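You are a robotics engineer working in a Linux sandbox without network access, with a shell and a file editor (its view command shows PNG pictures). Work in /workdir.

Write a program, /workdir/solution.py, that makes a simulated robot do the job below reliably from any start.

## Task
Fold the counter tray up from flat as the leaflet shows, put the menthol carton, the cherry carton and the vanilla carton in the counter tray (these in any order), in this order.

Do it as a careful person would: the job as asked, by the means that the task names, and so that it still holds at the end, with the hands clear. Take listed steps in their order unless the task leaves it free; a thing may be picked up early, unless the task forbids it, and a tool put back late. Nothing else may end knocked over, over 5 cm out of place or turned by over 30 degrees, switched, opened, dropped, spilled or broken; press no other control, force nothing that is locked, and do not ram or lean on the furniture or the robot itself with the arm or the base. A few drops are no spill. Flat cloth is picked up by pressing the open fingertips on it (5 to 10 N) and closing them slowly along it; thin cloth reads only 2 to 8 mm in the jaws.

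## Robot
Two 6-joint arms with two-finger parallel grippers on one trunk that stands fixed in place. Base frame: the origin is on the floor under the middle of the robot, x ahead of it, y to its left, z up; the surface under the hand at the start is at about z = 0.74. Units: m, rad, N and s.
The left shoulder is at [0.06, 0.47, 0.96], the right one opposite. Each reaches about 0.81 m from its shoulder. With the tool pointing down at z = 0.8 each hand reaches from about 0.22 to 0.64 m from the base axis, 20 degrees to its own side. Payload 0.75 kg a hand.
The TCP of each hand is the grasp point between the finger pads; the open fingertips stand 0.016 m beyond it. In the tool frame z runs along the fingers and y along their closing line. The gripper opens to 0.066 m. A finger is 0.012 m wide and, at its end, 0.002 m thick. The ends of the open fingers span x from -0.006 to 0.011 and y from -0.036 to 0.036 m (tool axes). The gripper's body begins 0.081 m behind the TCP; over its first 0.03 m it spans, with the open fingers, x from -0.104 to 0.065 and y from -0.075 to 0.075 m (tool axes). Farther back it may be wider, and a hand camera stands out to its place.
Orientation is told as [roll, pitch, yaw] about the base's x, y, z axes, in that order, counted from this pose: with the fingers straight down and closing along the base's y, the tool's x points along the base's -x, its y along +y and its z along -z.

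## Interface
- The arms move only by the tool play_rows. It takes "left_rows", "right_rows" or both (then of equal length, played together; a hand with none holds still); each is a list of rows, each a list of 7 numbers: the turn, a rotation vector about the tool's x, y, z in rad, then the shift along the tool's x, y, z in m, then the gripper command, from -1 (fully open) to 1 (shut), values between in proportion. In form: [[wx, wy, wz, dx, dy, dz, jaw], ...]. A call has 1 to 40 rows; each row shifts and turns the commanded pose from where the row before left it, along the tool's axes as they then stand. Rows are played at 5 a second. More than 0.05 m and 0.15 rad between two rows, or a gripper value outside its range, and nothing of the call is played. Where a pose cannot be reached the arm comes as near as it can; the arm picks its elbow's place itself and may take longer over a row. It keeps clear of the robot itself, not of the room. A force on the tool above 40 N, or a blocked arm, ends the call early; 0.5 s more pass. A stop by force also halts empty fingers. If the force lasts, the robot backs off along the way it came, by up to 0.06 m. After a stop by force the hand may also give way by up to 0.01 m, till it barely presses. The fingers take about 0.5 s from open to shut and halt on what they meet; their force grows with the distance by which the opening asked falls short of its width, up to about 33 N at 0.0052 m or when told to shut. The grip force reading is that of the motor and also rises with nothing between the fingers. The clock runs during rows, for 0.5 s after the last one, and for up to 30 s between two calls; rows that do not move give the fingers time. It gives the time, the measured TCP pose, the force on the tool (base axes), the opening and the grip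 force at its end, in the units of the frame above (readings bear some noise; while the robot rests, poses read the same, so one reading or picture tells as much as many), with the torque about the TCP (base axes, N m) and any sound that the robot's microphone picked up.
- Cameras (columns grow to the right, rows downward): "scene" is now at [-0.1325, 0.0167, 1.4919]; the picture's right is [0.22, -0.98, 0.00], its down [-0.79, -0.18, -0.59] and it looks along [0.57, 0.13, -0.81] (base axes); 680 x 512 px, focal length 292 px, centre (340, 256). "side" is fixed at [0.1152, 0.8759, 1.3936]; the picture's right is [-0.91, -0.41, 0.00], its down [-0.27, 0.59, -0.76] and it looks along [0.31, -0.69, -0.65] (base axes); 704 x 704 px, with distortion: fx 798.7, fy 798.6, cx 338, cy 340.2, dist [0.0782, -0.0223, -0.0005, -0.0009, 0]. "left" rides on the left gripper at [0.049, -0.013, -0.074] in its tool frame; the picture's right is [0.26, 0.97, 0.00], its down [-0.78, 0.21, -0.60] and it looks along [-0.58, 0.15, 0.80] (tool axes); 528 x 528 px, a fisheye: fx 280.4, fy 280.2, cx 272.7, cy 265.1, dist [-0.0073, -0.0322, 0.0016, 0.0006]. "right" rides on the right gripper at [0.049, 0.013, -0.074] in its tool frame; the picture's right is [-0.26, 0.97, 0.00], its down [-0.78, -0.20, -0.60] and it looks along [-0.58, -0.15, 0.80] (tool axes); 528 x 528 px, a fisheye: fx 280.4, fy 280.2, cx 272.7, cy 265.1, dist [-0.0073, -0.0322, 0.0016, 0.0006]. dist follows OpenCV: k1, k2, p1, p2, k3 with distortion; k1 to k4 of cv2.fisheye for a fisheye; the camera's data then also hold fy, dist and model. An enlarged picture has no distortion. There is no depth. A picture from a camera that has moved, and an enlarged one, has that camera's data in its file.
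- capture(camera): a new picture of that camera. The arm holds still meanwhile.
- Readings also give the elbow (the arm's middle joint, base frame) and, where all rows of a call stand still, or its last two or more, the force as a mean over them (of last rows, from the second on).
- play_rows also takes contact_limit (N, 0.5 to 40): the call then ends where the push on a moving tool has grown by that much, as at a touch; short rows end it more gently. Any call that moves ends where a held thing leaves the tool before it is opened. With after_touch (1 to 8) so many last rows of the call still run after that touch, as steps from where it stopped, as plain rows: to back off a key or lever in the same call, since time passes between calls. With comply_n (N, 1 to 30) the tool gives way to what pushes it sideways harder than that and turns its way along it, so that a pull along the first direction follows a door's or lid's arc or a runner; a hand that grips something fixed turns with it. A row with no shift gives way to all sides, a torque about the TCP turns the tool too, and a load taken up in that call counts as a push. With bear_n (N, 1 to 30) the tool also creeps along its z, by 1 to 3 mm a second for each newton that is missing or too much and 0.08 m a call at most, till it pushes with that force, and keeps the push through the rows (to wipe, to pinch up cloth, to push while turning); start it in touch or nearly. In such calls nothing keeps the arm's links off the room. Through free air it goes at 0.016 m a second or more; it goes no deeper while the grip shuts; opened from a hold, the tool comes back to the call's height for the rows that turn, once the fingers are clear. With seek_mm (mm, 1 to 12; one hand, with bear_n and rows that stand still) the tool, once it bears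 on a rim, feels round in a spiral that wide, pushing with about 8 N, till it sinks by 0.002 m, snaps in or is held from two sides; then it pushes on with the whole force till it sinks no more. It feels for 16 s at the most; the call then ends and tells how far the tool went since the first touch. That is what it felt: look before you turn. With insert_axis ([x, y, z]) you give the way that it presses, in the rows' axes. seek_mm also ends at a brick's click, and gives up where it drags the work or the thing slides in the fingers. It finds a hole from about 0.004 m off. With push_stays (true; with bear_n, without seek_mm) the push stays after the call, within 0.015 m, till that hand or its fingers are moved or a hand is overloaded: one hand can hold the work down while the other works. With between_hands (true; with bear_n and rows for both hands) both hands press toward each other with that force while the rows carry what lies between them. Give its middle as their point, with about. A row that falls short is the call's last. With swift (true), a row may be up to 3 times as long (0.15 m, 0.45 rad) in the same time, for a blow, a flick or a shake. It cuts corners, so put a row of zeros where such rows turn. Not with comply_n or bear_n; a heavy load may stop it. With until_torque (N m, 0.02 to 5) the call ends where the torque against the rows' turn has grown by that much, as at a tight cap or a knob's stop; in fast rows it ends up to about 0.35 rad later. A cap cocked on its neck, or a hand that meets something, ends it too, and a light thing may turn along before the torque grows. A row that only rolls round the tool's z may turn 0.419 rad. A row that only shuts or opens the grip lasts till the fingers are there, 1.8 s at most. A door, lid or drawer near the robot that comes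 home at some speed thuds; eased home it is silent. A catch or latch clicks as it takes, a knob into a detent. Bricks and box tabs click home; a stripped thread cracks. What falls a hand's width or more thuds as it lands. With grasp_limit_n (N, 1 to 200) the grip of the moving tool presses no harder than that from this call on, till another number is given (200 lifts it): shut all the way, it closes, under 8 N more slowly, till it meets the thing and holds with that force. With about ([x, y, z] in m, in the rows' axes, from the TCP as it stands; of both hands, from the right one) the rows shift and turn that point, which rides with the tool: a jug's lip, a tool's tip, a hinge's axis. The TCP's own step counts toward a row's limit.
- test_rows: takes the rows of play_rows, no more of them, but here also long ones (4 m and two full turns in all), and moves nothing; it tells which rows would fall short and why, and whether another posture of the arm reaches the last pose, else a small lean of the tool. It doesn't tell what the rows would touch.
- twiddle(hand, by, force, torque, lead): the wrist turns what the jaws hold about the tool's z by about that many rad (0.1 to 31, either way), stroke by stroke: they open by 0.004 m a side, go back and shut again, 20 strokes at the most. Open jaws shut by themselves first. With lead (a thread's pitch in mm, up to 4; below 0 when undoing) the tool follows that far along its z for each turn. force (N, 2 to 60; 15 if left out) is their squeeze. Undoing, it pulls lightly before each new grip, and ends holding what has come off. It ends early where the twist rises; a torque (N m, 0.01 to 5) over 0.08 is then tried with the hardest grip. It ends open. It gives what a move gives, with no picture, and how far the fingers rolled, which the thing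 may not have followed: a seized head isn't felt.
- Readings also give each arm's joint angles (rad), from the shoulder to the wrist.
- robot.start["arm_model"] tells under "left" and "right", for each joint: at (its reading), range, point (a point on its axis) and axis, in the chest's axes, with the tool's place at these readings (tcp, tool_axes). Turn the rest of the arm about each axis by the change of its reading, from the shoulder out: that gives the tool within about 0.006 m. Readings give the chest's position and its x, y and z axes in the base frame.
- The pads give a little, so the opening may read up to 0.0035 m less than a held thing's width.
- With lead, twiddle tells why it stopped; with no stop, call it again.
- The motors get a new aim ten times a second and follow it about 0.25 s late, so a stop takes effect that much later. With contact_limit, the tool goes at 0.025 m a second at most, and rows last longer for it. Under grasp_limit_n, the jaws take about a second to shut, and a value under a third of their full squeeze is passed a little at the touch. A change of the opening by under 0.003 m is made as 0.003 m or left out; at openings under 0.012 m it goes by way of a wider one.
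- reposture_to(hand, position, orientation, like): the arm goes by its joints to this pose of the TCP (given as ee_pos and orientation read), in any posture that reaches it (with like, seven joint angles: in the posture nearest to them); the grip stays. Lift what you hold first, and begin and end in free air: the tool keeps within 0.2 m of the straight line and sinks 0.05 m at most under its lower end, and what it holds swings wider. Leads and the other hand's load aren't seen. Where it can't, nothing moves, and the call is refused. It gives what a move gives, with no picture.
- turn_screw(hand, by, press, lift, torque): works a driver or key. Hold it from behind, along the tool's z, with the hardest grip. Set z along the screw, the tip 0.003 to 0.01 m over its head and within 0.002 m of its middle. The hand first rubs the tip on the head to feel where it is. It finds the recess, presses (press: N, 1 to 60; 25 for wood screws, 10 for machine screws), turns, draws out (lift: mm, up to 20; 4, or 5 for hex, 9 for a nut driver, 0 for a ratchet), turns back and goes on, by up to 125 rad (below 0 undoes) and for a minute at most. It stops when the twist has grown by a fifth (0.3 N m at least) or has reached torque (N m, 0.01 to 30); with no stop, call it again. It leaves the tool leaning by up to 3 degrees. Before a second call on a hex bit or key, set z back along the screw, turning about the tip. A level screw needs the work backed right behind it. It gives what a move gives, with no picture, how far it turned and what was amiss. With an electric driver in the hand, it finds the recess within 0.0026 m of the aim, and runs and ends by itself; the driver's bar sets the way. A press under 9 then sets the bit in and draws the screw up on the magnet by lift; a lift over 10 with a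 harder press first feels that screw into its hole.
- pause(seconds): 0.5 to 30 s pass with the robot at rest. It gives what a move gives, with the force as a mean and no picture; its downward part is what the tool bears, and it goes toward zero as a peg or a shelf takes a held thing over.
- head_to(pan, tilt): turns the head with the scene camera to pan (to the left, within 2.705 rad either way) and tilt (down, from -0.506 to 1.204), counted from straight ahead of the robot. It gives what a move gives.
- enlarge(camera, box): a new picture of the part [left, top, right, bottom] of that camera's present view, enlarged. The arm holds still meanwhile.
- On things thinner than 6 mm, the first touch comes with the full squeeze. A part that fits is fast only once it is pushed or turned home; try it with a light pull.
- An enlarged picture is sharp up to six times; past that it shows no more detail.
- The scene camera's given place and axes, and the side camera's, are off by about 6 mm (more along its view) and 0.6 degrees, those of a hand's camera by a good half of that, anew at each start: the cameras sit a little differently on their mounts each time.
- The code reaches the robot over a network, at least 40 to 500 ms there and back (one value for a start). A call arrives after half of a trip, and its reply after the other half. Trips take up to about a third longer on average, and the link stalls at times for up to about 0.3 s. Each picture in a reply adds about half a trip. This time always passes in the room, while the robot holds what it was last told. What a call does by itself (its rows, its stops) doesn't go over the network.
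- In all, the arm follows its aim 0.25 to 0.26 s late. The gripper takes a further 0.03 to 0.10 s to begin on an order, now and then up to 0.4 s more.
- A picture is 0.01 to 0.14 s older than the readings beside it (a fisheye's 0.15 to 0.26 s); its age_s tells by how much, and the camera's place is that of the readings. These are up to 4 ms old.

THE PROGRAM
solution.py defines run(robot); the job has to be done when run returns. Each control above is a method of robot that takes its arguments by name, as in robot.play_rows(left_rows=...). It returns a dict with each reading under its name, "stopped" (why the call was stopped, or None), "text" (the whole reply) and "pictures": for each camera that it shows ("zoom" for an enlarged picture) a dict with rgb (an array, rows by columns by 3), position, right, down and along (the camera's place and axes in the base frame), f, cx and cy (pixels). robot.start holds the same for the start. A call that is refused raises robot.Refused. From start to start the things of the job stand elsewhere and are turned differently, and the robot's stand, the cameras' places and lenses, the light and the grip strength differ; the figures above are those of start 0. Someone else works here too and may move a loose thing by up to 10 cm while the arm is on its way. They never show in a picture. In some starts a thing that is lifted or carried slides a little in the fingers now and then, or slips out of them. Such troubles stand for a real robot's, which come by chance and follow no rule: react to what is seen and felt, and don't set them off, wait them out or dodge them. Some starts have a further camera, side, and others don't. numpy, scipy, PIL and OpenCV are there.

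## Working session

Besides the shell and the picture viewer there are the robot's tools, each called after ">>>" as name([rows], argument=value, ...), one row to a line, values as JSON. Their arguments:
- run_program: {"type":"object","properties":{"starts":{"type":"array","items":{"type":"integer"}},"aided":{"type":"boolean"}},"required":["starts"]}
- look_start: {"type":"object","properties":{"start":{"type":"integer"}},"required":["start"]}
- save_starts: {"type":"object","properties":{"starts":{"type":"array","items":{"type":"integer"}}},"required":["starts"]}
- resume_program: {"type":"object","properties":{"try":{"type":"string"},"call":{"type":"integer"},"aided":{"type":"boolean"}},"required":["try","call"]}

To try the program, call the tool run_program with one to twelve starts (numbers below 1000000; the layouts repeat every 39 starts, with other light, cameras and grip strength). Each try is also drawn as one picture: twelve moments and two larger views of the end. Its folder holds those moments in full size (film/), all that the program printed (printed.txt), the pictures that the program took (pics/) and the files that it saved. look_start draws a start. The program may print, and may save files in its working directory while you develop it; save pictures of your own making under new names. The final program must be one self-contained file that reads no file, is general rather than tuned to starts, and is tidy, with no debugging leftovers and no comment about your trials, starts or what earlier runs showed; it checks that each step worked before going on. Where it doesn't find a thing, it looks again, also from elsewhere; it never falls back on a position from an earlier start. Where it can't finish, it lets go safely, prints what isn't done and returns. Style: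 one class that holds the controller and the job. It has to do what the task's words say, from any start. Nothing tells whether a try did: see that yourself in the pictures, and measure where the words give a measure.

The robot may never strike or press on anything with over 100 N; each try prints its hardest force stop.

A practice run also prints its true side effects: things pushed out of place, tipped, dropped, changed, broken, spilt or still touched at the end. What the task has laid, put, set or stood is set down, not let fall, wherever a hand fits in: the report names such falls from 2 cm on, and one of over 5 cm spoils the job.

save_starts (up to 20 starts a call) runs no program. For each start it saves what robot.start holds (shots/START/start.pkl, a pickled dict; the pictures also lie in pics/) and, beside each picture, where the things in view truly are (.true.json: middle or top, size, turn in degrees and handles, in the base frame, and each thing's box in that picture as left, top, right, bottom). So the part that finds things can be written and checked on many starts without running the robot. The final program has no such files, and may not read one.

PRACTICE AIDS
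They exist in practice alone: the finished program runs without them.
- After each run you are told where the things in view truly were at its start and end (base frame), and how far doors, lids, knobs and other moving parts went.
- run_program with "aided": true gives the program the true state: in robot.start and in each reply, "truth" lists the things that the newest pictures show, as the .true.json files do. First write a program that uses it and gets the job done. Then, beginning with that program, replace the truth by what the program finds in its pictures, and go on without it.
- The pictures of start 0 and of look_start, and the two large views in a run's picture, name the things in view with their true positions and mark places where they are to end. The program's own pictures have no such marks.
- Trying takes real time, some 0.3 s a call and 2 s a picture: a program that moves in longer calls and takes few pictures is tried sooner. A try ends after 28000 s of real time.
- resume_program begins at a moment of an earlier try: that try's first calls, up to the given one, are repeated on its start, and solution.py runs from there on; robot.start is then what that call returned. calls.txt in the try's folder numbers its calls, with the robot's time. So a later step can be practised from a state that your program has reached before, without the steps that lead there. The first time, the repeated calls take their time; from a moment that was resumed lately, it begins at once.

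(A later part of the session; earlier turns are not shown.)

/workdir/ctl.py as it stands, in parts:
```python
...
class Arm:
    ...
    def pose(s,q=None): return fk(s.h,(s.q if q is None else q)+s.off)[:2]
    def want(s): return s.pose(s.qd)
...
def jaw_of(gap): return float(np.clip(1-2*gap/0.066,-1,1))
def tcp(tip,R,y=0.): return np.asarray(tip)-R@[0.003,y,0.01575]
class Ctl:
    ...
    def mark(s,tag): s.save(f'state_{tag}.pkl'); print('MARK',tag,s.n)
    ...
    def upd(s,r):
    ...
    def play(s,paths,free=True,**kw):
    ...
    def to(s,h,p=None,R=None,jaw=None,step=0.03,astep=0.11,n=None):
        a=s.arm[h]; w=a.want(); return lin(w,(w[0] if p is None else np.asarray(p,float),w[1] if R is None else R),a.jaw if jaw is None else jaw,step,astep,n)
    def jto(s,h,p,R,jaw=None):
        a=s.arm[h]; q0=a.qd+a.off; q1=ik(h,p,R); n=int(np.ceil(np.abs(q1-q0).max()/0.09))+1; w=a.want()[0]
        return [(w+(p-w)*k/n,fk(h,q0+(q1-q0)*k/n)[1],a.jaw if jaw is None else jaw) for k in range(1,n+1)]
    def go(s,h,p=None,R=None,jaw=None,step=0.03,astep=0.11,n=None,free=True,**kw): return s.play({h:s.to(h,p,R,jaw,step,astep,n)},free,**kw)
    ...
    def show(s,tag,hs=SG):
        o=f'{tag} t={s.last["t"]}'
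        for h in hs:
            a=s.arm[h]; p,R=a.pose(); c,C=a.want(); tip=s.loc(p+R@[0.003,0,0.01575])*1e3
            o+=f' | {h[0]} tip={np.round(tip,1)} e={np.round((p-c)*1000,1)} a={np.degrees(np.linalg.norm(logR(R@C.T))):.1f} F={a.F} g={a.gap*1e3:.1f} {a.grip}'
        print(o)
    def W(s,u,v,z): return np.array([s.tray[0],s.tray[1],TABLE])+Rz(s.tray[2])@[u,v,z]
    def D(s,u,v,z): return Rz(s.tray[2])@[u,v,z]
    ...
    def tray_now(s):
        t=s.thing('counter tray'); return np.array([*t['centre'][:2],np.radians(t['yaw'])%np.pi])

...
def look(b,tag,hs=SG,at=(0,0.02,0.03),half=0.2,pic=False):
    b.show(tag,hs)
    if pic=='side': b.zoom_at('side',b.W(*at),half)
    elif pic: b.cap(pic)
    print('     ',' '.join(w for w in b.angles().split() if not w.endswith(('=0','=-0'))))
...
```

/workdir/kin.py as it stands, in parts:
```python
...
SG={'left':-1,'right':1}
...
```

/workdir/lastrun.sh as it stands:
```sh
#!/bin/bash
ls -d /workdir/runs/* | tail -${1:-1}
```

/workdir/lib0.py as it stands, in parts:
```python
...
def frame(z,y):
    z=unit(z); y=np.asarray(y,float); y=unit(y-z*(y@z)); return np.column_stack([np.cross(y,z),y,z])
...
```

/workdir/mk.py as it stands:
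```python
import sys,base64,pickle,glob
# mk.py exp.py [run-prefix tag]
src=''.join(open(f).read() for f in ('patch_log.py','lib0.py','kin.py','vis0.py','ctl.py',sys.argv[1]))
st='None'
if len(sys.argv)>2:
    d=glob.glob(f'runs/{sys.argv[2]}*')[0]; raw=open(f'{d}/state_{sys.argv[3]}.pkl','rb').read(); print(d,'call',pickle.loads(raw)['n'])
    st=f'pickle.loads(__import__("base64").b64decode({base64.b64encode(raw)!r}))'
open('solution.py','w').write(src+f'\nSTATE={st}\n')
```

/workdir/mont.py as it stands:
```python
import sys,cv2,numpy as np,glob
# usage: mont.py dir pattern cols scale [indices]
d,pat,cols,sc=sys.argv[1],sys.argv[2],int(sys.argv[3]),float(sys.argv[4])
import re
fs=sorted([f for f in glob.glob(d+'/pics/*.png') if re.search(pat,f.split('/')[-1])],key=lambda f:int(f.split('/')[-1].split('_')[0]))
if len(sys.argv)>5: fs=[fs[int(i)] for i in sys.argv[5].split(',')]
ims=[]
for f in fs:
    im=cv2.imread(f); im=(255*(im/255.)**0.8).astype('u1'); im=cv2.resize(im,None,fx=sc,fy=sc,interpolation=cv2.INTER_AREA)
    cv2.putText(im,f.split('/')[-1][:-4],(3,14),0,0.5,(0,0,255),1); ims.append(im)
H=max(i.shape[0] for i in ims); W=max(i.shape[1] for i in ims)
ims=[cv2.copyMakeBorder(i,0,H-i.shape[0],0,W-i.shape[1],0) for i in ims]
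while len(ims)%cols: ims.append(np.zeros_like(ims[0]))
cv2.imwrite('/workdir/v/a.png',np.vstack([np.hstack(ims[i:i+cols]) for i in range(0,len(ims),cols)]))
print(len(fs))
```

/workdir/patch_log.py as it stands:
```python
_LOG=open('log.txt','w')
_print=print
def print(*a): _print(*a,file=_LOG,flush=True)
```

```bash
cd /workdir; D=$(./lastrun.sh); echo $D; cat $D/log.txt
```

```text
/workdir/runs/031_start33
  touch t=24.3 | l tip=[41.6 13.1  6.7] e=[ 1.8 -3.2  6.7] a=1.0 F=[-9.6 10.2 10.9] g=0.0 19.1
  press t=25.4 | l tip=[41.4 12.9  6.3] e=[ 0.1 -0.2 -0.4] a=0.2 F=[ 3.4 -3.  17.6] g=0.0 19.3
beside t=28.3 | l tip=[41.5 12.8  6.3] e=[ 0.2 -0.1 -0.4] a=0.3 F=[ 3.5 -1.5 19.1] g=0.0 18.8 | r tip=[ 30.  101.7   7.2] e=[ 1.5 -0.1  6.1] a=0.3 F=[-1.3 -2.9 14.1] g=36.2 0.0
      [0.385, 0.012, 0.741] yaw 89.0 tilt 0
[0.03   0.1194 0.004 ]
push t=30.4 | l tip=[44.1  6.3  6.2] e=[ 6.5  2.5 -0.4] a=1.3 F=[ 4.9  0.  13.9] g=0.0 18.8 | r tip=[24.7 80.9  7.6] e=[11.4 -5.4  0.4] a=1.1 F=[-18.  -12.8   4.1] g=38.3 5.1
      [0.398, 0.013, 0.741] yaw 91.0 tilt 0 row=1
MARK push 21
lift 6 t=31.6 | l tip=[44.2  6.1  6.1] e=[ 6.7  2.6 -0.5] a=1.3 F=[ 5.1  0.1 16.3] g=0.0 18.9 | r tip=[24.5 80.3 10.2] e=[11.7 -5.5 -2.1] a=1.0 F=[-13.4  -1.8  -7.1] g=38.3 5.8
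      [0.399, 0.013, 0.741] yaw 91.0 tilt 0 bw=3 row=1
lift 12 t=32.9 | l tip=[44.5  5.7  6. ] e=[ 7.1  3.  -0.6] a=1.3 F=[ 5.8  0.7 16.5] g=0.0 19.0 | r tip=[17.3 52.4 25.9] e=[ 38.5 -13.2   8.5] a=3.2 F=[ 2.3  4.7 -3.9] g=35.9 0.0
      [0.4, 0.014, 0.741] yaw 91.0 tilt 0 row=1
lift 18 t=34.2 | l tip=[44.5  5.8  6. ] e=[ 7.   3.  -0.6] a=1.3 F=[ 5.6  0.4 17.4] g=0.0 18.8 | r tip=[17.1 50.  29.4] e=[ 39.5 -13.4   7.1] a=3.2 F=[-0.8 -1.7 -5.3] g=35.9 0.1
      [0.4, 0.014, 0.741] yaw 91.0 tilt 0 row=1
lift 24 t=35.4 | l tip=[44.5  5.8  6. ] e=[ 7.   3.  -0.6] a=1.3 F=[ 4.5 -0.3 17.2] g=0.0 18.0 | r tip=[17.  47.1 34.3] e=[ 40.5 -13.7   7.3] a=3.8 F=[-0.2  0.7 -4.5] g=35.9 0.2
      [0.4, 0.014, 0.741] yaw 91.0 tilt 0 row=1
lift 30 t=36.7 | l tip=[44.6  5.8  5.9] e=[ 7.   3.  -0.6] a=1.3 F=[ 4.2  0.1 17.6] g=0.0 19.4 | r tip=[14.9 44.4 36.3] e=[ 41.  -15.6   4.7] a=3.5 F=[-1.1 -2.2 -4.4] g=35.9 0.0
      [0.4, 0.014, 0.741] yaw 91.0 tilt 0 row=1
lift 36 t=38.0 | l tip=[44.6  5.9  5.9] e=[ 6.9  3.  -0.6] a=1.3 F=[ 5.2  1.  18.7] g=0.0 18.8 | r tip=[14.2 43.3 38.3] e=[ 39.2 -16.3   2.5] a=3.4 F=[-2.5 -3.5 -4.5] g=35.9 0.1
      [0.4, 0.014, 0.741] yaw 91.0 tilt 0 row=1
lift 42 t=39.2 | l tip=[44.6  5.9  5.9] e=[ 6.9  3.  -0.6] a=1.3 F=[ 4.1 -0.5 17.9] g=0.0 18.7 | r tip=[14.5 40.3 45.1] e=[ 39.1 -15.9   5.3] a=3.2 F=[-3.3 -4.2 -3.4] g=35.9 0.0
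      [0.4, 0.014, 0.741] yaw 91.0 tilt 0 row=1
off t=40.5 | l tip=[44.6  5.9  5.9] e=[ 6.9  3.  -0.6] a=1.3 F=[ 4.3 -0.4 17. ] g=0.0 19.3 | r tip=[29.7 94.3 54.4] e=[ 1.  -0.2  0.6] a=0.3 F=[ 6.4 14.7 -4.1] g=35.9 0.1
      [0.4, 0.014, 0.741] yaw 91.0 tilt 0 row=1
down t=42.2 | l tip=[44.6  6.   5.9] e=[ 6.8  3.  -0.6] a=1.3 F=[ 3.6  0.4 18.1] g=0.0 18.7 | r tip=[ 29.9 108.    8.8] e=[ 1.3 -0.1  0.4] a=0.3 F=[0.6 2.8 2.7] g=35.9 0.0
      [0.4, 0.014, 0.741] yaw 91.0 tilt 0 row=1
MARK down 30
```

```bash
cd /workdir; head -24 runs/023*/calls.txt | tail -10 | cut -c1-260; cat > solution.py <<'EOF'
def run(robot):
    f=open('log.txt','w')
    def sh(r):
        print(r['t'],r['right_force'],r['right_wrist_torque'],r['right_ee_pos'],r['right_finger_gap'],r['stopped'],file=f,flush=True)
    sh(robot.start)
    for i in range(3): sh(robot.pause(seconds=0.5))
    for i in range(3): sh(robot.play_rows(right_rows=[[0,0,0,0,0,0,-1]]))
    sh(robot.play_rows(right_rows=[[0,0,0,0,0,0,-1]],grasp_limit_n=11))
    r=robot.play_rows(right_rows=[[0,0,0,0,0,0,1]]*2,grasp_limit_n=11); sh(r); print(r['text'],file=f)
EOF
```

```text
15 21.9 s play_rows
16 23.7 s play_rows
17 25.0 s play_rows
18 26.0 s play_rows
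19 27.4 s play_rows
20 27.6 s enlarge
21 29.7 s play_rows
22 29.9 s enlarge
23 32.1 s play_rows
24 32.3 s enlarge
```

>>> resume_program(try="023_start33", call=18)

```text
start 33: the program ran to its end; ended at 39 s after 8 calls; force stops 0; side effects: ct tray is still touched; ct tray back is still touched; picture: runs/032_start33/film.png
truly, at the start (base frame, m): counter tray middle [0.383, 0.014, 0.741], turned 88.0 degrees; menthol carton middle [0.546, 0.413, 0.762], turned -117.0 degrees; counter tray inside top [0.379, 0.014, 0.743], turned 88.0 degrees; cherry carton middle [0.604, -0.29, 0.762], turned 134.0 degrees; vanilla carton middle [0.396, -0.309, 0.762], turned -142.0 degrees; counter tray right wall top middle [0.388, 0.186, 0.741], turned to 0.0 degrees (shut 90.0, open 0.0); counter tray right outer wall middle [0.387, 0.156, 0.741], turned to 0.0 degrees (shut 90.0, open 0.0); counter tray right inner wall middle [0.389, 0.216, 0.741], turned to 0.0 degrees (shut 90.0, open 0.0); counter tray right back ear middle [0.3, 0.156, 0.741], turned to 0.0 degrees (shut 90.0, open 0.0); counter tray right front ear middle [0.474, 0.151, 0.741], turned to 0.0 degrees (shut 90.0, open 0.0); counter tray back wall middle [0.295, 0.016, 0.741], turned to 0.0 degrees (shut 90.0, open 0.0); counter tray front wall middle [0.472, 0.012, 0.741], turned to 0.0 degrees (shut 90.0, open 0.0); counter tray left inner wall middle [0.378, -0.188, 0.741], turned to 0.0 degrees (shut 90.0, open 0.0); counter tray left wall top middle [0.379, -0.158, 0.741], turned to 0.0 degrees (shut 90.0, open 0.0); counter tray left outer wall middle [0.38, -0.129, 0.741], turned to 0.0 degrees (shut 90.0, open 0.0); counter tray left back ear middle [0.293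, -0.123, 0.741], turned to 0.0 degrees (shut 90.0, open 0.0)
truly, at the end (base frame, m): counter tray middle [0.382, 0.014, 0.741], turned 88.0 degrees; menthol carton middle [0.546, 0.413, 0.762], turned -117.0 degrees; counter tray inside top [0.378, 0.014, 0.743], turned 88.0 degrees; cherry carton middle [0.604, -0.29, 0.762], turned 134.0 degrees; vanilla carton middle [0.396, -0.309, 0.762], turned -142.0 degrees; counter tray back wall middle [0.293, 0.016, 0.741], turned to 0.1 degrees (shut 90.0, open 0.0); counter tray left back ear middle [0.291, -0.123, 0.742], turned to 0.1 degrees (shut 90.0, open 0.0); counter tray right outer wall middle [0.386, 0.156, 0.742], turned to 0.2 degrees (shut 90.0, open 0.0); counter tray right wall top middle [0.387, 0.186, 0.742], turned to -0.0 degrees (shut 90.0, open 0.0); counter tray left outer wall middle [0.378, -0.129, 0.742], turned to 0.2 degrees (shut 90.0, open 0.0); counter tray right back ear middle [0.299, 0.156, 0.742], turned to 0.0 degrees (shut 90.0, open 0.0); counter tray right inner wall middle [0.387, 0.215, 0.742], turned to -0.0 degrees (shut 90.0, open 0.0); counter tray left wall top middle [0.377, -0.158, 0.742], turned to -0.0 degrees (shut 90.0, open 0.0); counter tray right front ear middle [0.472, 0.151, 0.742], turned to -0.0 degrees (shut 90.0, open 0.0); counter tray left inner wall middle [0.376, -0.188, 0.742], turned to -0.0 degrees (shut 90.0, open 0.0); counter tray left front ear middle [0.464, -0.128, 0.742], turned to 0.0 degrees (shut 90.0, open 0.0)
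truly, parts that move: counter tray right wall top turns from 90 (shut) to 0 (open) degrees: 0 at the start, 0 to 0 on the way, -0 at the end; counter tray right outer wall turns from 90 (shut) to 0 (open) degrees: 0 at the start, 0 to 0.2 on the way, 0.2 at the end; counter tray right inner wall turns from 90 (shut) to 0 (open) degrees: 0 at the start, 0 to 0 on the way, -0 at the end; counter tray right back ear turns from 90 (shut) to 0 (open) degrees: 0 at the start, 0 to 0 on the way, 0 at the end; counter tray right front ear turns from 90 (shut) to 0 (open) degrees: 0 at the start, 0 to 0 on the way, -0 at the end; counter tray back wall turns from 90 (shut) to 0 (open) degrees: 0 at the start, 0 to 0.1 on the way, 0.1 at the end; counter tray front wall turns from 90 (shut) to 0 (open) degrees: 0 at the start, 0 to 0 on the way, 0 at the end; counter tray left inner wall turns from 90 (shut) to 0 (open) degrees: 0 at the start, 0 to 0 on the way, -0 at the end
```

```bash
cd /workdir; D=$(./lastrun.sh); echo $D; cat $D/log.txt | cut -c1-300
```

```text
/workdir/runs/032_start33
26.0 [7.5, 7.3, 30.0] [-0.36, 0.39, 0.2] [0.2973, -0.0579, 0.7597] 0.0659 None
27.2 [6.6, 7.8, 28.9] [-0.41, 0.4, 0.18] [0.2973, -0.0579, 0.7597] 0.0659 None
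28.3 [0.3, 0.8, 27.1] [-0.06, -0.51, 0.14] [0.2973, -0.0579, 0.7597] 0.0659 None
29.5 [1.1, 1.3, 25.8] [-0.1, -0.55, 0.13] [0.2973, -0.0579, 0.7597] 0.0659 None
30.4 [0.4, 0.2, 25.8] [-0.1, -0.56, 0.13] [0.2973, -0.0579, 0.7597] 0.0659 None
31.2 [0.7, 0.9, 27.0] [-0.11, -0.61, 0.08] [0.2973, -0.0579, 0.7597] 0.0659 None
32.1 [1.4, 0.8, 26.6] [-0.08, -0.59, 0.12] [0.2973, -0.0579, 0.7597] 0.0656 None
32.9 [0.3, 0.3, 26.0] [-0.09, -0.64, 0.13] [0.2973, -0.0579, 0.7597] 0.0656 None
38.8 [2.4, 1.4, 26.4] [-0.15, -0.96, 0.06] [0.2974, -0.0582, 0.7597] 0.0605 None
t: 38.8
left_ee_pos: [0.3547, 0.1612, 0.8395]
left_orientation: [-0.264, 0.127, 0.487]
left_force: [2.8, -2.1, -2.5]
left_mean force: [2.95, -2.32, -2.36]
left_wrist_torque: [0.02, -0.03, -0.06]
left_finger_gap: 0.0659
left_finger_force: 0.1
left_joint angles: [0.71, 0.337, 0.0, 1.93, 0.332, 0.698, 0.977]
left_elbow: [0.178, 0.3691, 1.223]
right_ee_pos: [0.2974, -0.0582, 0.7597]
right_orientation: [-0.012, 0.011, 1.548]
right_force: [2.4, 1.4, 26.4]
right_mean force: [2.13, 1.54, 26.69]
right_wrist_torque: [-0.15, -0.96, 0.06]
right_finger_gap: 0.0605
right_finger_force: 11.4
right_joint angles: [1.054, 0.717, 0.0, 1.529, -0.021, 0.901, -0.482]
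right_elbow: [0.1799, -0.259, 1.1468]
right joints allow a turn about the tool's z of: [3.491, -2.443]
chest position: [-0.0003, 0.0003, 0.96]
chest axes: [[1.0, 0.0, 0.0003], [0.0, 1.0, -0.0001], [-0.0003, 0.0001, 1.0]]
head pan, tilt: [-0.098, 0.836]
```

```bash
cd /workdir; cat > solution.py <<'EOF'
def run(robot):
    f=open('log.txt','w')
    def sh(r):
        print(r['t'],r['right_force'],r['right_wrist_torque'],r['right_ee_pos'],r['right_joint angles'],r['right_finger_gap'],r['stopped'],file=f,flush=True)
    sh(robot.start)
    for i in range(5): sh(robot.play_rows(right_rows=[[0,0,0,0,0,0,-1]]))
    for k in range(6):
        sh(robot.play_rows(right_rows=[[0,0,0,0,0,0.001,-1]]))
        sh(robot.play_rows(right_rows=[[0,0,0,0,0,0.0,-1]]*5))
EOF
```

```text
(no output)
```

>>> resume_program(try="023_start33", call=18)

```text
start 33: the program ran to its end; ended at 46 s after 17 calls; force stops 0; side effects: ct tray is still touched; picture: runs/033_start33/film.png
truly, at the start (base frame, m): counter tray middle [0.383, 0.014, 0.741], turned 88.0 degrees; menthol carton middle [0.546, 0.413, 0.762], turned -117.0 degrees; counter tray inside top [0.379, 0.014, 0.743], turned 88.0 degrees; cherry carton middle [0.604, -0.29, 0.762], turned 134.0 degrees; vanilla carton middle [0.396, -0.309, 0.762], turned -142.0 degrees; counter tray right wall top middle [0.388, 0.186, 0.741], turned to 0.0 degrees (shut 90.0, open 0.0); counter tray right outer wall middle [0.387, 0.156, 0.741], turned to 0.0 degrees (shut 90.0, open 0.0); counter tray right inner wall middle [0.389, 0.216, 0.741], turned to 0.0 degrees (shut 90.0, open 0.0); counter tray right back ear middle [0.3, 0.156, 0.741], turned to 0.0 degrees (shut 90.0, open 0.0); counter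 tray right front ear middle [0.474, 0.151, 0.741], turned to 0.0 degrees (shut 90.0, open 0.0); counter tray back wall middle [0.295, 0.016, 0.741], turned to 0.0 degrees (shut 90.0, open 0.0); counter tray front wall middle [0.472, 0.012, 0.741], turned to 0.0 degrees (shut 90.0, open 0.0); counter tray left inner wall middle [0.378, -0.188, 0.741], turned to 0.0 degrees (shut 90.0, open 0.0); counter tray left wall top middle [0.379, -0.158, 0.741], turned to 0.0 degrees (shut 90.0, open 0.0); counter tray left outer wall middle [0.38, -0.129, 0.741], turned to 0.0 degrees (shut 90.0, open 0.0); counter tray left back ear middle [0.293, -0.123, 0.741], turned to 0.0 degrees (shut 90.0, open 0.0)
truly, at the end (base frame, m): counter tray middle [0.384, 0.014, 0.741], turned 88.0 degrees; menthol carton middle [0.546, 0.413, 0.762], turned -117.0 degrees; counter tray inside top [0.38, 0.014, 0.743], turned 88.0 degrees; cherry carton middle [0.604, -0.29, 0.762], turned 134.0 degrees; vanilla carton middle [0.396, -0.309, 0.762], turned -142.0 degrees; counter tray back wall middle [0.296, 0.016, 0.741], turned to 0.1 degrees (shut 90.0, open 0.0); counter tray left back ear middle [0.293, -0.123, 0.741], turned to 0.0 degrees (shut 90.0, open 0.0); counter tray right outer wall middle [0.388, 0.157, 0.742], turned to 0.0 degrees (shut 90.0, open 0.0); counter tray right wall top middle [0.388, 0.186, 0.742], turned to -0.0 degrees (shut 90.0, open 0.0); counter tray right back ear middle [0.301, 0.156, 0.742], turned to 0.0 degrees (shut 90.0, open 0.0); counter tray left outer wall middle [0.38, -0.128, 0.742], turned to 0.0 degrees (shut 90.0, open 0.0); counter tray right inner wall middle [0.389, 0.216, 0.742], turned to -0.0 degrees (shut 90.0, open 0.0); counter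 tray left wall top middle [0.379, -0.158, 0.742], turned to -0.0 degrees (shut 90.0, open 0.0); counter tray right front ear middle [0.474, 0.151, 0.742], turned to -0.0 degrees (shut 90.0, open 0.0); counter tray left inner wall middle [0.378, -0.188, 0.742], turned to -0.0 degrees (shut 90.0, open 0.0); counter tray left front ear middle [0.467, -0.128, 0.742], turned to 0.0 degrees (shut 90.0, open 0.0)
truly, parts that move: counter tray right wall top turns from 90 (shut) to 0 (open) degrees: 0 at the start, 0 to 0 on the way, -0 at the end; counter tray right outer wall turns from 90 (shut) to 0 (open) degrees: 0 at the start, 0 to 0 on the way, 0 at the end; counter tray right inner wall turns from 90 (shut) to 0 (open) degrees: 0 at the start, 0 to 0 on the way, -0 at the end; counter tray right back ear turns from 90 (shut) to 0 (open) degrees: 0 at the start, 0 to 0 on the way, 0 at the end; counter tray right front ear turns from 90 (shut) to 0 (open) degrees: 0 at the start, 0 to 0 on the way, -0 at the end; counter tray back wall turns from 90 (shut) to 0 (open) degrees: 0 at the start, 0 to 0.1 on the way, 0.1 at the end; counter tray front wall turns from 90 (shut) to 0 (open) degrees: 0 at the start, 0 to 0 on the way, 0 at the end; counter tray left inner wall turns from 90 (shut) to 0 (open) degrees: 0 at the start, 0 to 0 on the way, -0 at the end
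```

```bash
cd /workdir; D=$(./lastrun.sh); echo $D; cat $D/log.txt | cut -c1-300
```

```text
/workdir/runs/033_start33
26.0 [7.5, 7.3, 30.0] [-0.36, 0.39, 0.2] [0.2973, -0.0579, 0.7597] [1.056, 0.719, 0.0, 1.527, -0.021, 0.901, -0.482] 0.0659 None
26.9 [6.7, 7.9, 28.9] [-0.41, 0.4, 0.18] [0.2973, -0.0579, 0.7597] [1.056, 0.717, 0.0, 1.529, -0.021, 0.899, -0.482] 0.0659 None
27.7 [0.5, 0.8, 27.7] [-0.08, -0.46, 0.13] [0.2973, -0.0579, 0.7597] [1.054, 0.717, 0.0, 1.529, -0.019, 0.899, -0.483] 0.0659 None
28.6 [1.2, -0.2, 25.3] [-0.06, -0.51, 0.11] [0.2973, -0.0579, 0.7597] [1.054, 0.717, 0.0, 1.529, -0.017, 0.899, -0.483] 0.0659 None
29.5 [1.4, -0.4, 25.6] [-0.11, -0.56, 0.11] [0.2973, -0.0579, 0.7597] [1.054, 0.717, 0.0, 1.529, -0.017, 0.899, -0.485] 0.0659 None
30.3 [0.7, 0.9, 27.0] [-0.11, -0.59, 0.09] [0.2973, -0.0579, 0.7597] [1.054, 0.717, 0.0, 1.529, -0.017, 0.899, -0.485] 0.0659 None
31.2 [0.1, 0.7, 26.2] [-0.08, -0.58, 0.13] [0.2973, -0.0579, 0.7597] [1.054, 0.717, 0.0, 1.529, -0.017, 0.899, -0.485] 0.0659 None
32.8 [1.8, 1.8, 27.1] [-0.13, -0.63, 0.09] [0.2973, -0.0579, 0.7597] [1.054, 0.717, 0.0, 1.529, -0.017, 0.899, -0.485] 0.0656 None
33.7 [1.2, -0.7, 27.4] [-0.2, -0.6, 0.12] [0.2973, -0.0579, 0.7597] [1.054, 0.717, 0.0, 1.529, -0.017, 0.899, -0.485] 0.0656 None
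35.4 [0.0, -0.2, 29.4] [-0.18, -0.59, 0.12] [0.2973, -0.0579, 0.7597] [1.054, 0.717, 0.0, 1.529, -0.017, 0.899, -0.485] 0.0656 None
36.2 [-0.2, -1.9, 31.5] [-0.22, -0.54, 0.11] [0.2973, -0.0579, 0.7597] [1.054, 0.717, 0.0, 1.527, -0.017, 0.899, -0.485] 0.0656 None
37.9 [-1.4, -1.3, 32.1] [-0.21, -0.58, 0.11] [0.2973, -0.0579, 0.7597] [1.054, 0.717, 0.0, 1.527, -0.017, 0.901, -0.485] 0.0659 None
38.7 [-0.1, -2.3, 31.4] [-0.19, -0.61, 0.11] [0.2973, -0.0579, 0.7597] [1.054, 0.717, 0.0, 1.527, -0.017, 0.901, -0.485] 0.0659 None
40.4 [-0.5, -2.3, 30.7] [-0.21, -0.64, 0.09] [0.2973, -0.0579, 0.7597] [1.054, 0.717, 0.0, 1.527, -0.017, 0.901, -0.485] 0.0659 None
41.3 [-0.7, -2.9, 33.1] [-0.32, -0.58, 0.08] [0.2973, -0.0579, 0.7597] [1.054, 0.719, 0.0, 1.527, -0.017, 0.901, -0.485] 0.0659 None
43.0 [-1.1, -2.9, 33.2] [-0.21, -0.6, 0.05] [0.2974, -0.0578, 0.7597] [1.054, 0.719, 0.0, 1.527, -0.017, 0.901, -0.485] 0.0659 None
43.8 [0.8, 0.2, 34.3] [-0.47, -0.42, 0.11] [0.2974, -0.0579, 0.7597] [1.054, 0.719, 0.0, 1.527, -0.017, 0.901, -0.485] 0.0659 None
45.5 [0.1, 0.6, 34.8] [-0.49, -0.44, 0.08] [0.2974, -0.0579, 0.7597] [1.054, 0.717, 0.0, 1.529, -0.017, 0.899, -0.485] 0.0659 None
```

```bash
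cd /workdir
cat > ops.py <<'EOF'
VC=0.0614; LW=0.0536
def D_(x): return np.radians(x)
def tool(b,out,a,side=0,cam=None):
    """fingers close along out; body leans outward by a deg and toward cam by side deg; D405 toward cam"""
    out=b.D(*out); cam=b.D(*cam); a=D_(a); z=-(out*np.sin(a)+Z*np.cos(a)); y=out*np.cos(a)-Z*np.sin(a)
    sy=1 if np.cross(y,z)@cam<0 else -1
    z=z*np.cos(D_(side))-cam*np.sin(D_(side))
    return frame(z,sy*y),sy
def jaws(b,h,val,n=1,**kw):
    b.arm[h].jaw=val; return b.upd(b.r.play_rows(**{h+'_rows':[[0,0,0,0,0,0,float(val)]]*n},**kw))
def press(b,h,tip,R,F,y=0.):
    a=b.arm[h]; b.go(h,tcp(tip+Z*0.009,R,y),R,step=0.012); b.go(h,tcp(tip-Z*0.002,R,y),R,step=0.004,free=False)
    a.qd=a.q.copy(); p,R=a.pose(); pt=p+R@[0.003,y,0.01575]; f=F
    for i in range(3):
        b.play({h:[(p,R,a.jaw,-Z*f*k,pt) for k in ((0.5,1) if i==0 else (1,))]},free=False); b.show('  press',[h])
        if a.F[2]>F-2: break
        f+=F-a.F[2]
    return pt,f
def wall(b,sv,h1,h2):
    s1,s2=-SG[h1],-SG[h2]; u1,u2=s1*0.065,s2*0.085; out=(0,sv,0); A=b.arm[h1]; B=b.arm[h2]
    R1,y1=tool(b,out,-2.3,0,(s1,0,0)); a2=16; sd=8; R2,y2=tool(b,out,a2,sd,(s2,0,0)); g=0.04
    def P(v,z,g=g): return (tcp(b.W(u2,sv*v,z),R2,y2*g/2),R2,jaw_of(g))
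    tip=b.W(u1,sv*0.053,0.003)
    b.play({h1:b.jto(h1,tcp(tip+Z*0.06,R1,-y1*.033),R1,-1),h2:b.jto(h2,*P(0.124,0.06))})
    b.play({h2:b.to(h2,P(0.124,0.018)[0],step=0.012)})
    pt,f=press(b,h1,tip,R1,24,-y1*.033)
    jaws(b,h1,1,2,grasp_limit_n=9); look(b,'closed')
    g1=A.gap; p,R=A.pose(); A.qd=A.q.copy(); piv=p+R@[0.003,-y1*g1/2,0.01575]
    b.play({h1:[(tcp(piv,R,-y1*g1/2),R,1,-Z*f,piv) for R in [tool(b,out,x,0,(s1,0,0))[0] for x in np.linspace(-2.3,-17,7)[1:]]]},free=False); look(b,'tilted',pic='side')
    b.mark(f'tilt{sv}'); b.tray=b.tray_now()
    b.play({h2:[P(0.123,0.012),P(0.121,0.008),P(0.115,0.008),P(0.110,0.008)]},free=False,grasp_limit_n=200); look(b,'under')
    jaws(b,h1,jaw_of(min(0.066,g1+0.004)),2,grasp_limit_n=200); look(b,'let go')
    r=0.047; p=8
    for x in (20,35,50):
        b.play({h2:[P(VC+r*np.cos(D_(y)),0.003+r*np.sin(D_(y))) for y in np.linspace(p,x,4)[1:]]},free=False); p=x; look(b,f'lift {x}')
    b.mark(f'lift{sv}')
    def C(a,rho=0.02,g=0,F=0):
        R=tool(b,out,a,sd,(s2,0,0))[0]; t=b.W(u2,sv*(VC+rho*np.sin(D_(a))),0.003+rho*np.cos(D_(a))); return (tcp(t,R),R,jaw_of(g),-Z*F,t)
    p0=B.want()[0]; p1=C(a2)[0]
    b.play({h2:[(p0+(p1-p0)*k,R2,jaw_of(g*(1-0.5*k))) for k in (.25,.5,.75,1)]+[C(a2,g=0.012),C(a2),C(a2)]},free=False); look(b,'fork',pic='side')
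    b.play({h1:b.to(h1,A.want()[0]+Z*0.09,step=0.02)+[(b.W(s1*0.2,0,0.14),R1,-1)]}); look(b,'holder off'); b.mark(f'fork{sv}')
    p=a2
    for x in (0,-15,-30,-42):
        b.play({h2:[C(y,F=6) for y in np.linspace(p,x,4)[1:]]},free=False); p=x; look(b,f'over {x}',[h2],pic='side' if x==-42 else 0)
    b.play({h2:[C(y) for y in np.linspace(p,15,10)[1:]]+[C(15,g=0.025)]*2+[C(15,r_,0.025) for r_ in (.04,.06,.08,.1)]},free=False); look(b,'done',[h2],pic='side')
    b.tray=b.tray_now(); b.mark(f'wall{sv}')
EOF
sed -i "s/'ctl.py',sys/'ctl.py','ops.py',sys/" mk.py
cat > e25.py <<'EOF'
def job(b):
    wall(b,1,'right','left')
EOF
python3 mk.py e25.py 017 cal
```

```text
runs/017_start33 call 14
```

>>> resume_program(try="017_start33", call=14, aided=true)

```text
start 33: the program ran to its end; ended at 58 s after 24 calls; force stops 0; side effects: none; picture: runs/034_start33/film.png
truly, at the start (base frame, m): counter tray middle [0.383, 0.014, 0.741], turned 88.0 degrees; menthol carton middle [0.546, 0.413, 0.762], turned -117.0 degrees; counter tray inside top [0.379, 0.014, 0.743], turned 88.0 degrees; cherry carton middle [0.604, -0.29, 0.762], turned 134.0 degrees; vanilla carton middle [0.396, -0.309, 0.762], turned -142.0 degrees; counter tray right wall top middle [0.388, 0.186, 0.741], turned to 0.0 degrees (shut 90.0, open 0.0); counter tray right outer wall middle [0.387, 0.156, 0.741], turned to 0.0 degrees (shut 90.0, open 0.0); counter tray right inner wall middle [0.389, 0.216, 0.741], turned to 0.0 degrees (shut 90.0, open 0.0); counter tray right back ear middle [0.3, 0.156, 0.741], turned to 0.0 degrees (shut 90.0, open 0.0); counter tray right front ear middle [0.474, 0.151, 0.741], turned to 0.0 degrees (shut 90.0, open 0.0); counter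 tray back wall middle [0.295, 0.016, 0.741], turned to 0.0 degrees (shut 90.0, open 0.0); counter tray front wall middle [0.472, 0.012, 0.741], turned to 0.0 degrees (shut 90.0, open 0.0); counter tray left inner wall middle [0.378, -0.188, 0.741], turned to 0.0 degrees (shut 90.0, open 0.0); counter tray left wall top middle [0.379, -0.158, 0.741], turned to 0.0 degrees (shut 90.0, open 0.0); counter tray left outer wall middle [0.38, -0.129, 0.741], turned to 0.0 degrees (shut 90.0, open 0.0); counter tray left back ear middle [0.293, -0.123, 0.741], turned to 0.0 degrees (shut 90.0, open 0.0)
truly, at the end (base frame, m): counter tray middle [0.365, 0.01, 0.741], turned 88.0 degrees; menthol carton middle [0.546, 0.413, 0.762], turned -117.0 degrees; counter tray inside top [0.361, 0.01, 0.743], turned 88.0 degrees; cherry carton middle [0.604, -0.29, 0.762], turned 134.0 degrees; vanilla carton middle [0.396, -0.309, 0.762], turned -142.0 degrees; counter tray right back ear middle [0.283, 0.152, 0.742], turned to 0.0 degrees (shut 90.0, open 0.0); counter tray left inner wall middle [0.358, -0.192, 0.742], turned to -0.0 degrees (shut 90.0, open 0.0); counter tray left wall top middle [0.359, -0.163, 0.742], turned to 0.0 degrees (shut 90.0, open 0.0); counter tray left outer wall middle [0.36, -0.133, 0.742], turned to 0.6 degrees (shut 90.0, open 0.0); counter tray back wall middle [0.277, 0.013, 0.742], turned to 0.2 degrees (shut 90.0, open 0.0); counter tray right outer wall middle [0.37, 0.152, 0.742], turned to 0.5 degrees (shut 90.0, open 0.0); counter tray right wall top middle [0.371, 0.182, 0.742], turned to -0.1 degrees (shut 90.0, open 0.0); counter tray left back ear middle [0.274, -0.127, 0.742], turned to 0.1 degrees (shut 90.0, open 0.0); counter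 tray left front ear middle [0.447, -0.133, 0.741], turned to 0.0 degrees (shut 90.0, open 0.0); counter tray right inner wall middle [0.372, 0.211, 0.742], turned to -0.0 degrees (shut 90.0, open 0.0); counter tray right front ear middle [0.457, 0.146, 0.742], turned to 0.1 degrees (shut 90.0, open 0.0)
truly, parts that move: counter tray right wall top turns from 90 (shut) to 0 (open) degrees: 0 at the start, -0.1 to 0 on the way, -0.1 at the end; counter tray right outer wall turns from 90 (shut) to 0 (open) degrees: 0 at the start, 0 to 0.6 on the way, 0.5 at the end; counter tray right inner wall turns from 90 (shut) to 0 (open) degrees: 0 at the start, 0 to 0 on the way, -0 at the end; counter tray right back ear turns from 90 (shut) to 0 (open) degrees: 0 at the start, 0 to 0 on the way, 0 at the end; counter tray right front ear turns from 90 (shut) to 0 (open) degrees: 0 at the start, 0 to 0.1 on the way, 0.1 at the end; counter tray back wall turns from 90 (shut) to 0 (open) degrees: 0 at the start, 0 to 0.2 on the way, 0.2 at the end; counter tray front wall turns from 90 (shut) to 0 (open) degrees: 0 at the start, 0 to 0 on the way, -0 at the end; counter tray left inner wall turns from 90 (shut) to 0 (open) degrees: 0 at the start, 0 to 0 on the way, -0 at the end
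```

```bash
cd /workdir; D=$(./lastrun.sh); echo $D; cat $D/log.txt; python3 mont.py $D zoom 2 0.7
```

```text
/workdir/runs/034_start33
LIMIT left [ 1.1339  0.4544  2.0138 -0.4564  0.4387  3.0631]
  press t=28.3 | r tip=[-63.2  86.7   6.8] e=[ 0.1 -0.1 -0.3] a=0.4 F=[ 4.4  7.3 19.6] g=65.6 0.0
  press t=29.2 | r tip=[-63.3  86.8   6.8] e=[-0.  -0.2 -0.3] a=0.4 F=[ 2.4  3.7 23.7] g=65.9 0.0
closed t=35.2 | l tip=[ 86.1 107.3  21.6] e=[-2.4  1.1 -1.9] a=0.5 F=[-1.2  1.1  2. ] g=40.0 0.0 | r tip=[-68.   78.7   5.9] e=[ 7.9 -4.9 -1.3] a=0.8 F=[ 6.8 -0.6 18.2] g=14.0 3.1
      [0.368, 0.01, 0.742] yaw 87.0 tilt 0
tilted t=37.1 | l tip=[ 86.1 107.4  21.4] e=[-2.5  1.1 -2.1] a=0.5 F=[-0.2  1.2  2.2] g=40.0 0.1 | r tip=[-69.2  76.8   5.4] e=[ 1.4 -1.3 -2.4] a=0.6 F=[-3.7 -6.1 16.6] g=0.0 4.4
      [0.362, 0.009, 0.741] yaw 88.0 tilt 0 row=1
MARK tilt1 23
LIMIT left [ 1.1868  0.4568  2.0427 -0.5048  0.4222  3.1591]
LIMIT left [ 1.1766  0.4693  2.0289 -0.512   0.4128  3.1626]
LIMIT left [ 1.162   0.4744  2.0181 -0.4941  0.4225  3.1312]
LIMIT left [ 1.1499  0.4789  2.0087 -0.4852  0.4235  3.1108]
   >> left hand out of reach, approached as far as the arm can: row 1 (row 1: the arm would meet the robot's body; short by 0.021 m and 0.105 rad)
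under t=38.2 | l tip=[88.9 85.7 21.3] e=[5.3 3.2 7.8] a=0.5 F=[-0.6  1.4  1.9] g=40.0 0.1 | r tip=[-65.9  51.8   5.3] e=[ 1.5 -1.4 -2.4] a=0.4 F=[-4.3 -6.  16.5] g=0.0 4.8
      [0.362, 0.009, 0.741] yaw 88.0 tilt 0 row=1
let go t=39.6 | l tip=[88.9 85.7 21.1] e=[5.3 3.2 7.6] a=0.5 F=[-0.4  1.   2.7] g=40.0 0.0 | r tip=[-64.9  57.    7.9] e=[-3.4 -0.1  0.1] a=0.5 F=[-7.7 -6.5 24.5] g=15.4 0.1
      [0.364, 0.01, 0.741] yaw 88.0 tilt 0 low=1 row=1
LIMIT left [ 1.1437  0.4321  2.0035 -0.4689  0.4357  3.0871]
LIMIT left [ 1.1418  0.4245  2.0017 -0.4601  0.4436  3.0757]
LIMIT left [ 1.1394  0.4173  1.9994 -0.4513  0.4516  3.0638]
lift 20 t=40.9 | l tip=[89.5 82.5 33.4] e=[3.9 3.9 8.8] a=2.0 F=[-1.5  0.5 -5.9] g=40.0 0.0 | r tip=[-64.8  56.9   8. ] e=[-3.3 -0.   0.2] a=0.5 F=[-7.5 -5.7 21.5] g=15.7 0.2
      [0.364, 0.01, 0.741] yaw 88.0 tilt 0 low=1 row=1
lift 35 t=42.2 | l tip=[90.1 76.8 43.3] e=[4.  4.5 7.8] a=2.6 F=[-0.4 -0.3 -6.8] g=40.0 0.0 | r tip=[-64.7  56.9   8. ] e=[-3.4  0.1  0.2] a=0.5 F=[-4.3 -5.5 23.5] g=15.7 0.1
      [0.364, 0.01, 0.741] yaw 88.0 tilt 0 low=1 row=1
lift 50 t=43.4 | l tip=[90.3 67.8 53.2] e=[4.6 4.8 8.7] a=2.6 F=[-0.8  0.6 -5.8] g=40.0 0.1 | r tip=[-64.7  56.9   8. ] e=[-3.4  0.1  0.2] a=0.5 F=[-5.5 -5.3 22.4] g=15.7 0.1
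      [0.364, 0.011, 0.741] yaw 88.0 tilt 0 low=1 row=1
MARK lift1 28
fork t=46.1 | l tip=[89.9 62.4 32.3] e=[ 4.5  4.9 10. ] a=2.9 F=[-0.4 -0.8 -3.7] g=0.0 17.0 | r tip=[-64.6  56.8   8. ] e=[-3.3  0.2  0.2] a=0.5 F=[-4.7 -4.6 21.7] g=15.7 0.0
      [0.365, 0.011, 0.741] yaw 88.0 tilt 0 low=1 row=1
holder off t=48.8 | l tip=[89.6 62.2 32.8] e=[ 4.7  4.6 10.5] a=2.9 F=[ 0.4 -1.6 -4.4] g=0.0 17.6 | r tip=[-195.     1.1  124.1] e=[-0.4  1.9 -0.2] a=0.4 F=[ 7.4  6.6 -1.7] g=65.6 0.1
      [0.365, 0.01, 0.741] yaw 88.0 tilt 0 low=1
MARK fork1 31
over 0 t=50.1 | l tip=[93.  59.8 27.6] e=[1.8 8.  4.6] a=2.6 F=[-4.9  6.1  2.1] g=0.0 17.4
      [0.365, 0.01, 0.741] yaw 88.0 tilt 0 low=1
over -15 t=51.3 | l tip=[93.  53.9 27.1] e=[2.5 8.1 4.8] a=2.5 F=[-5.2  5.1  1.8] g=0.0 16.9
      [0.365, 0.01, 0.741] yaw 88.0 tilt 0 low=1
over -30 t=52.6 | l tip=[93.3 48.1 24.7] e=[3.4 8.5 4.4] a=2.5 F=[-6.   5.6  2.3] g=0.0 17.3
      [0.365, 0.01, 0.741] yaw 88.0 tilt 0 low=1
over -42 t=53.9 | l tip=[93.1 43.9 22.3] e=[4.2 8.4 4.4] a=2.6 F=[-7.5  6.6  3.3] g=0.0 17.7
      [0.365, 0.01, 0.741] yaw 88.0 tilt 0 low=1
done t=58.2 | l tip=[ 89.6  82.  108. ] e=[5.2 4.4 8.4] a=2.8 F=[ 0.   0.3 -5.9] g=25.1 0.1
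      [0.365, 0.01, 0.741] yaw 88.0 tilt 0 low=1
MARK wall1 38
4
```

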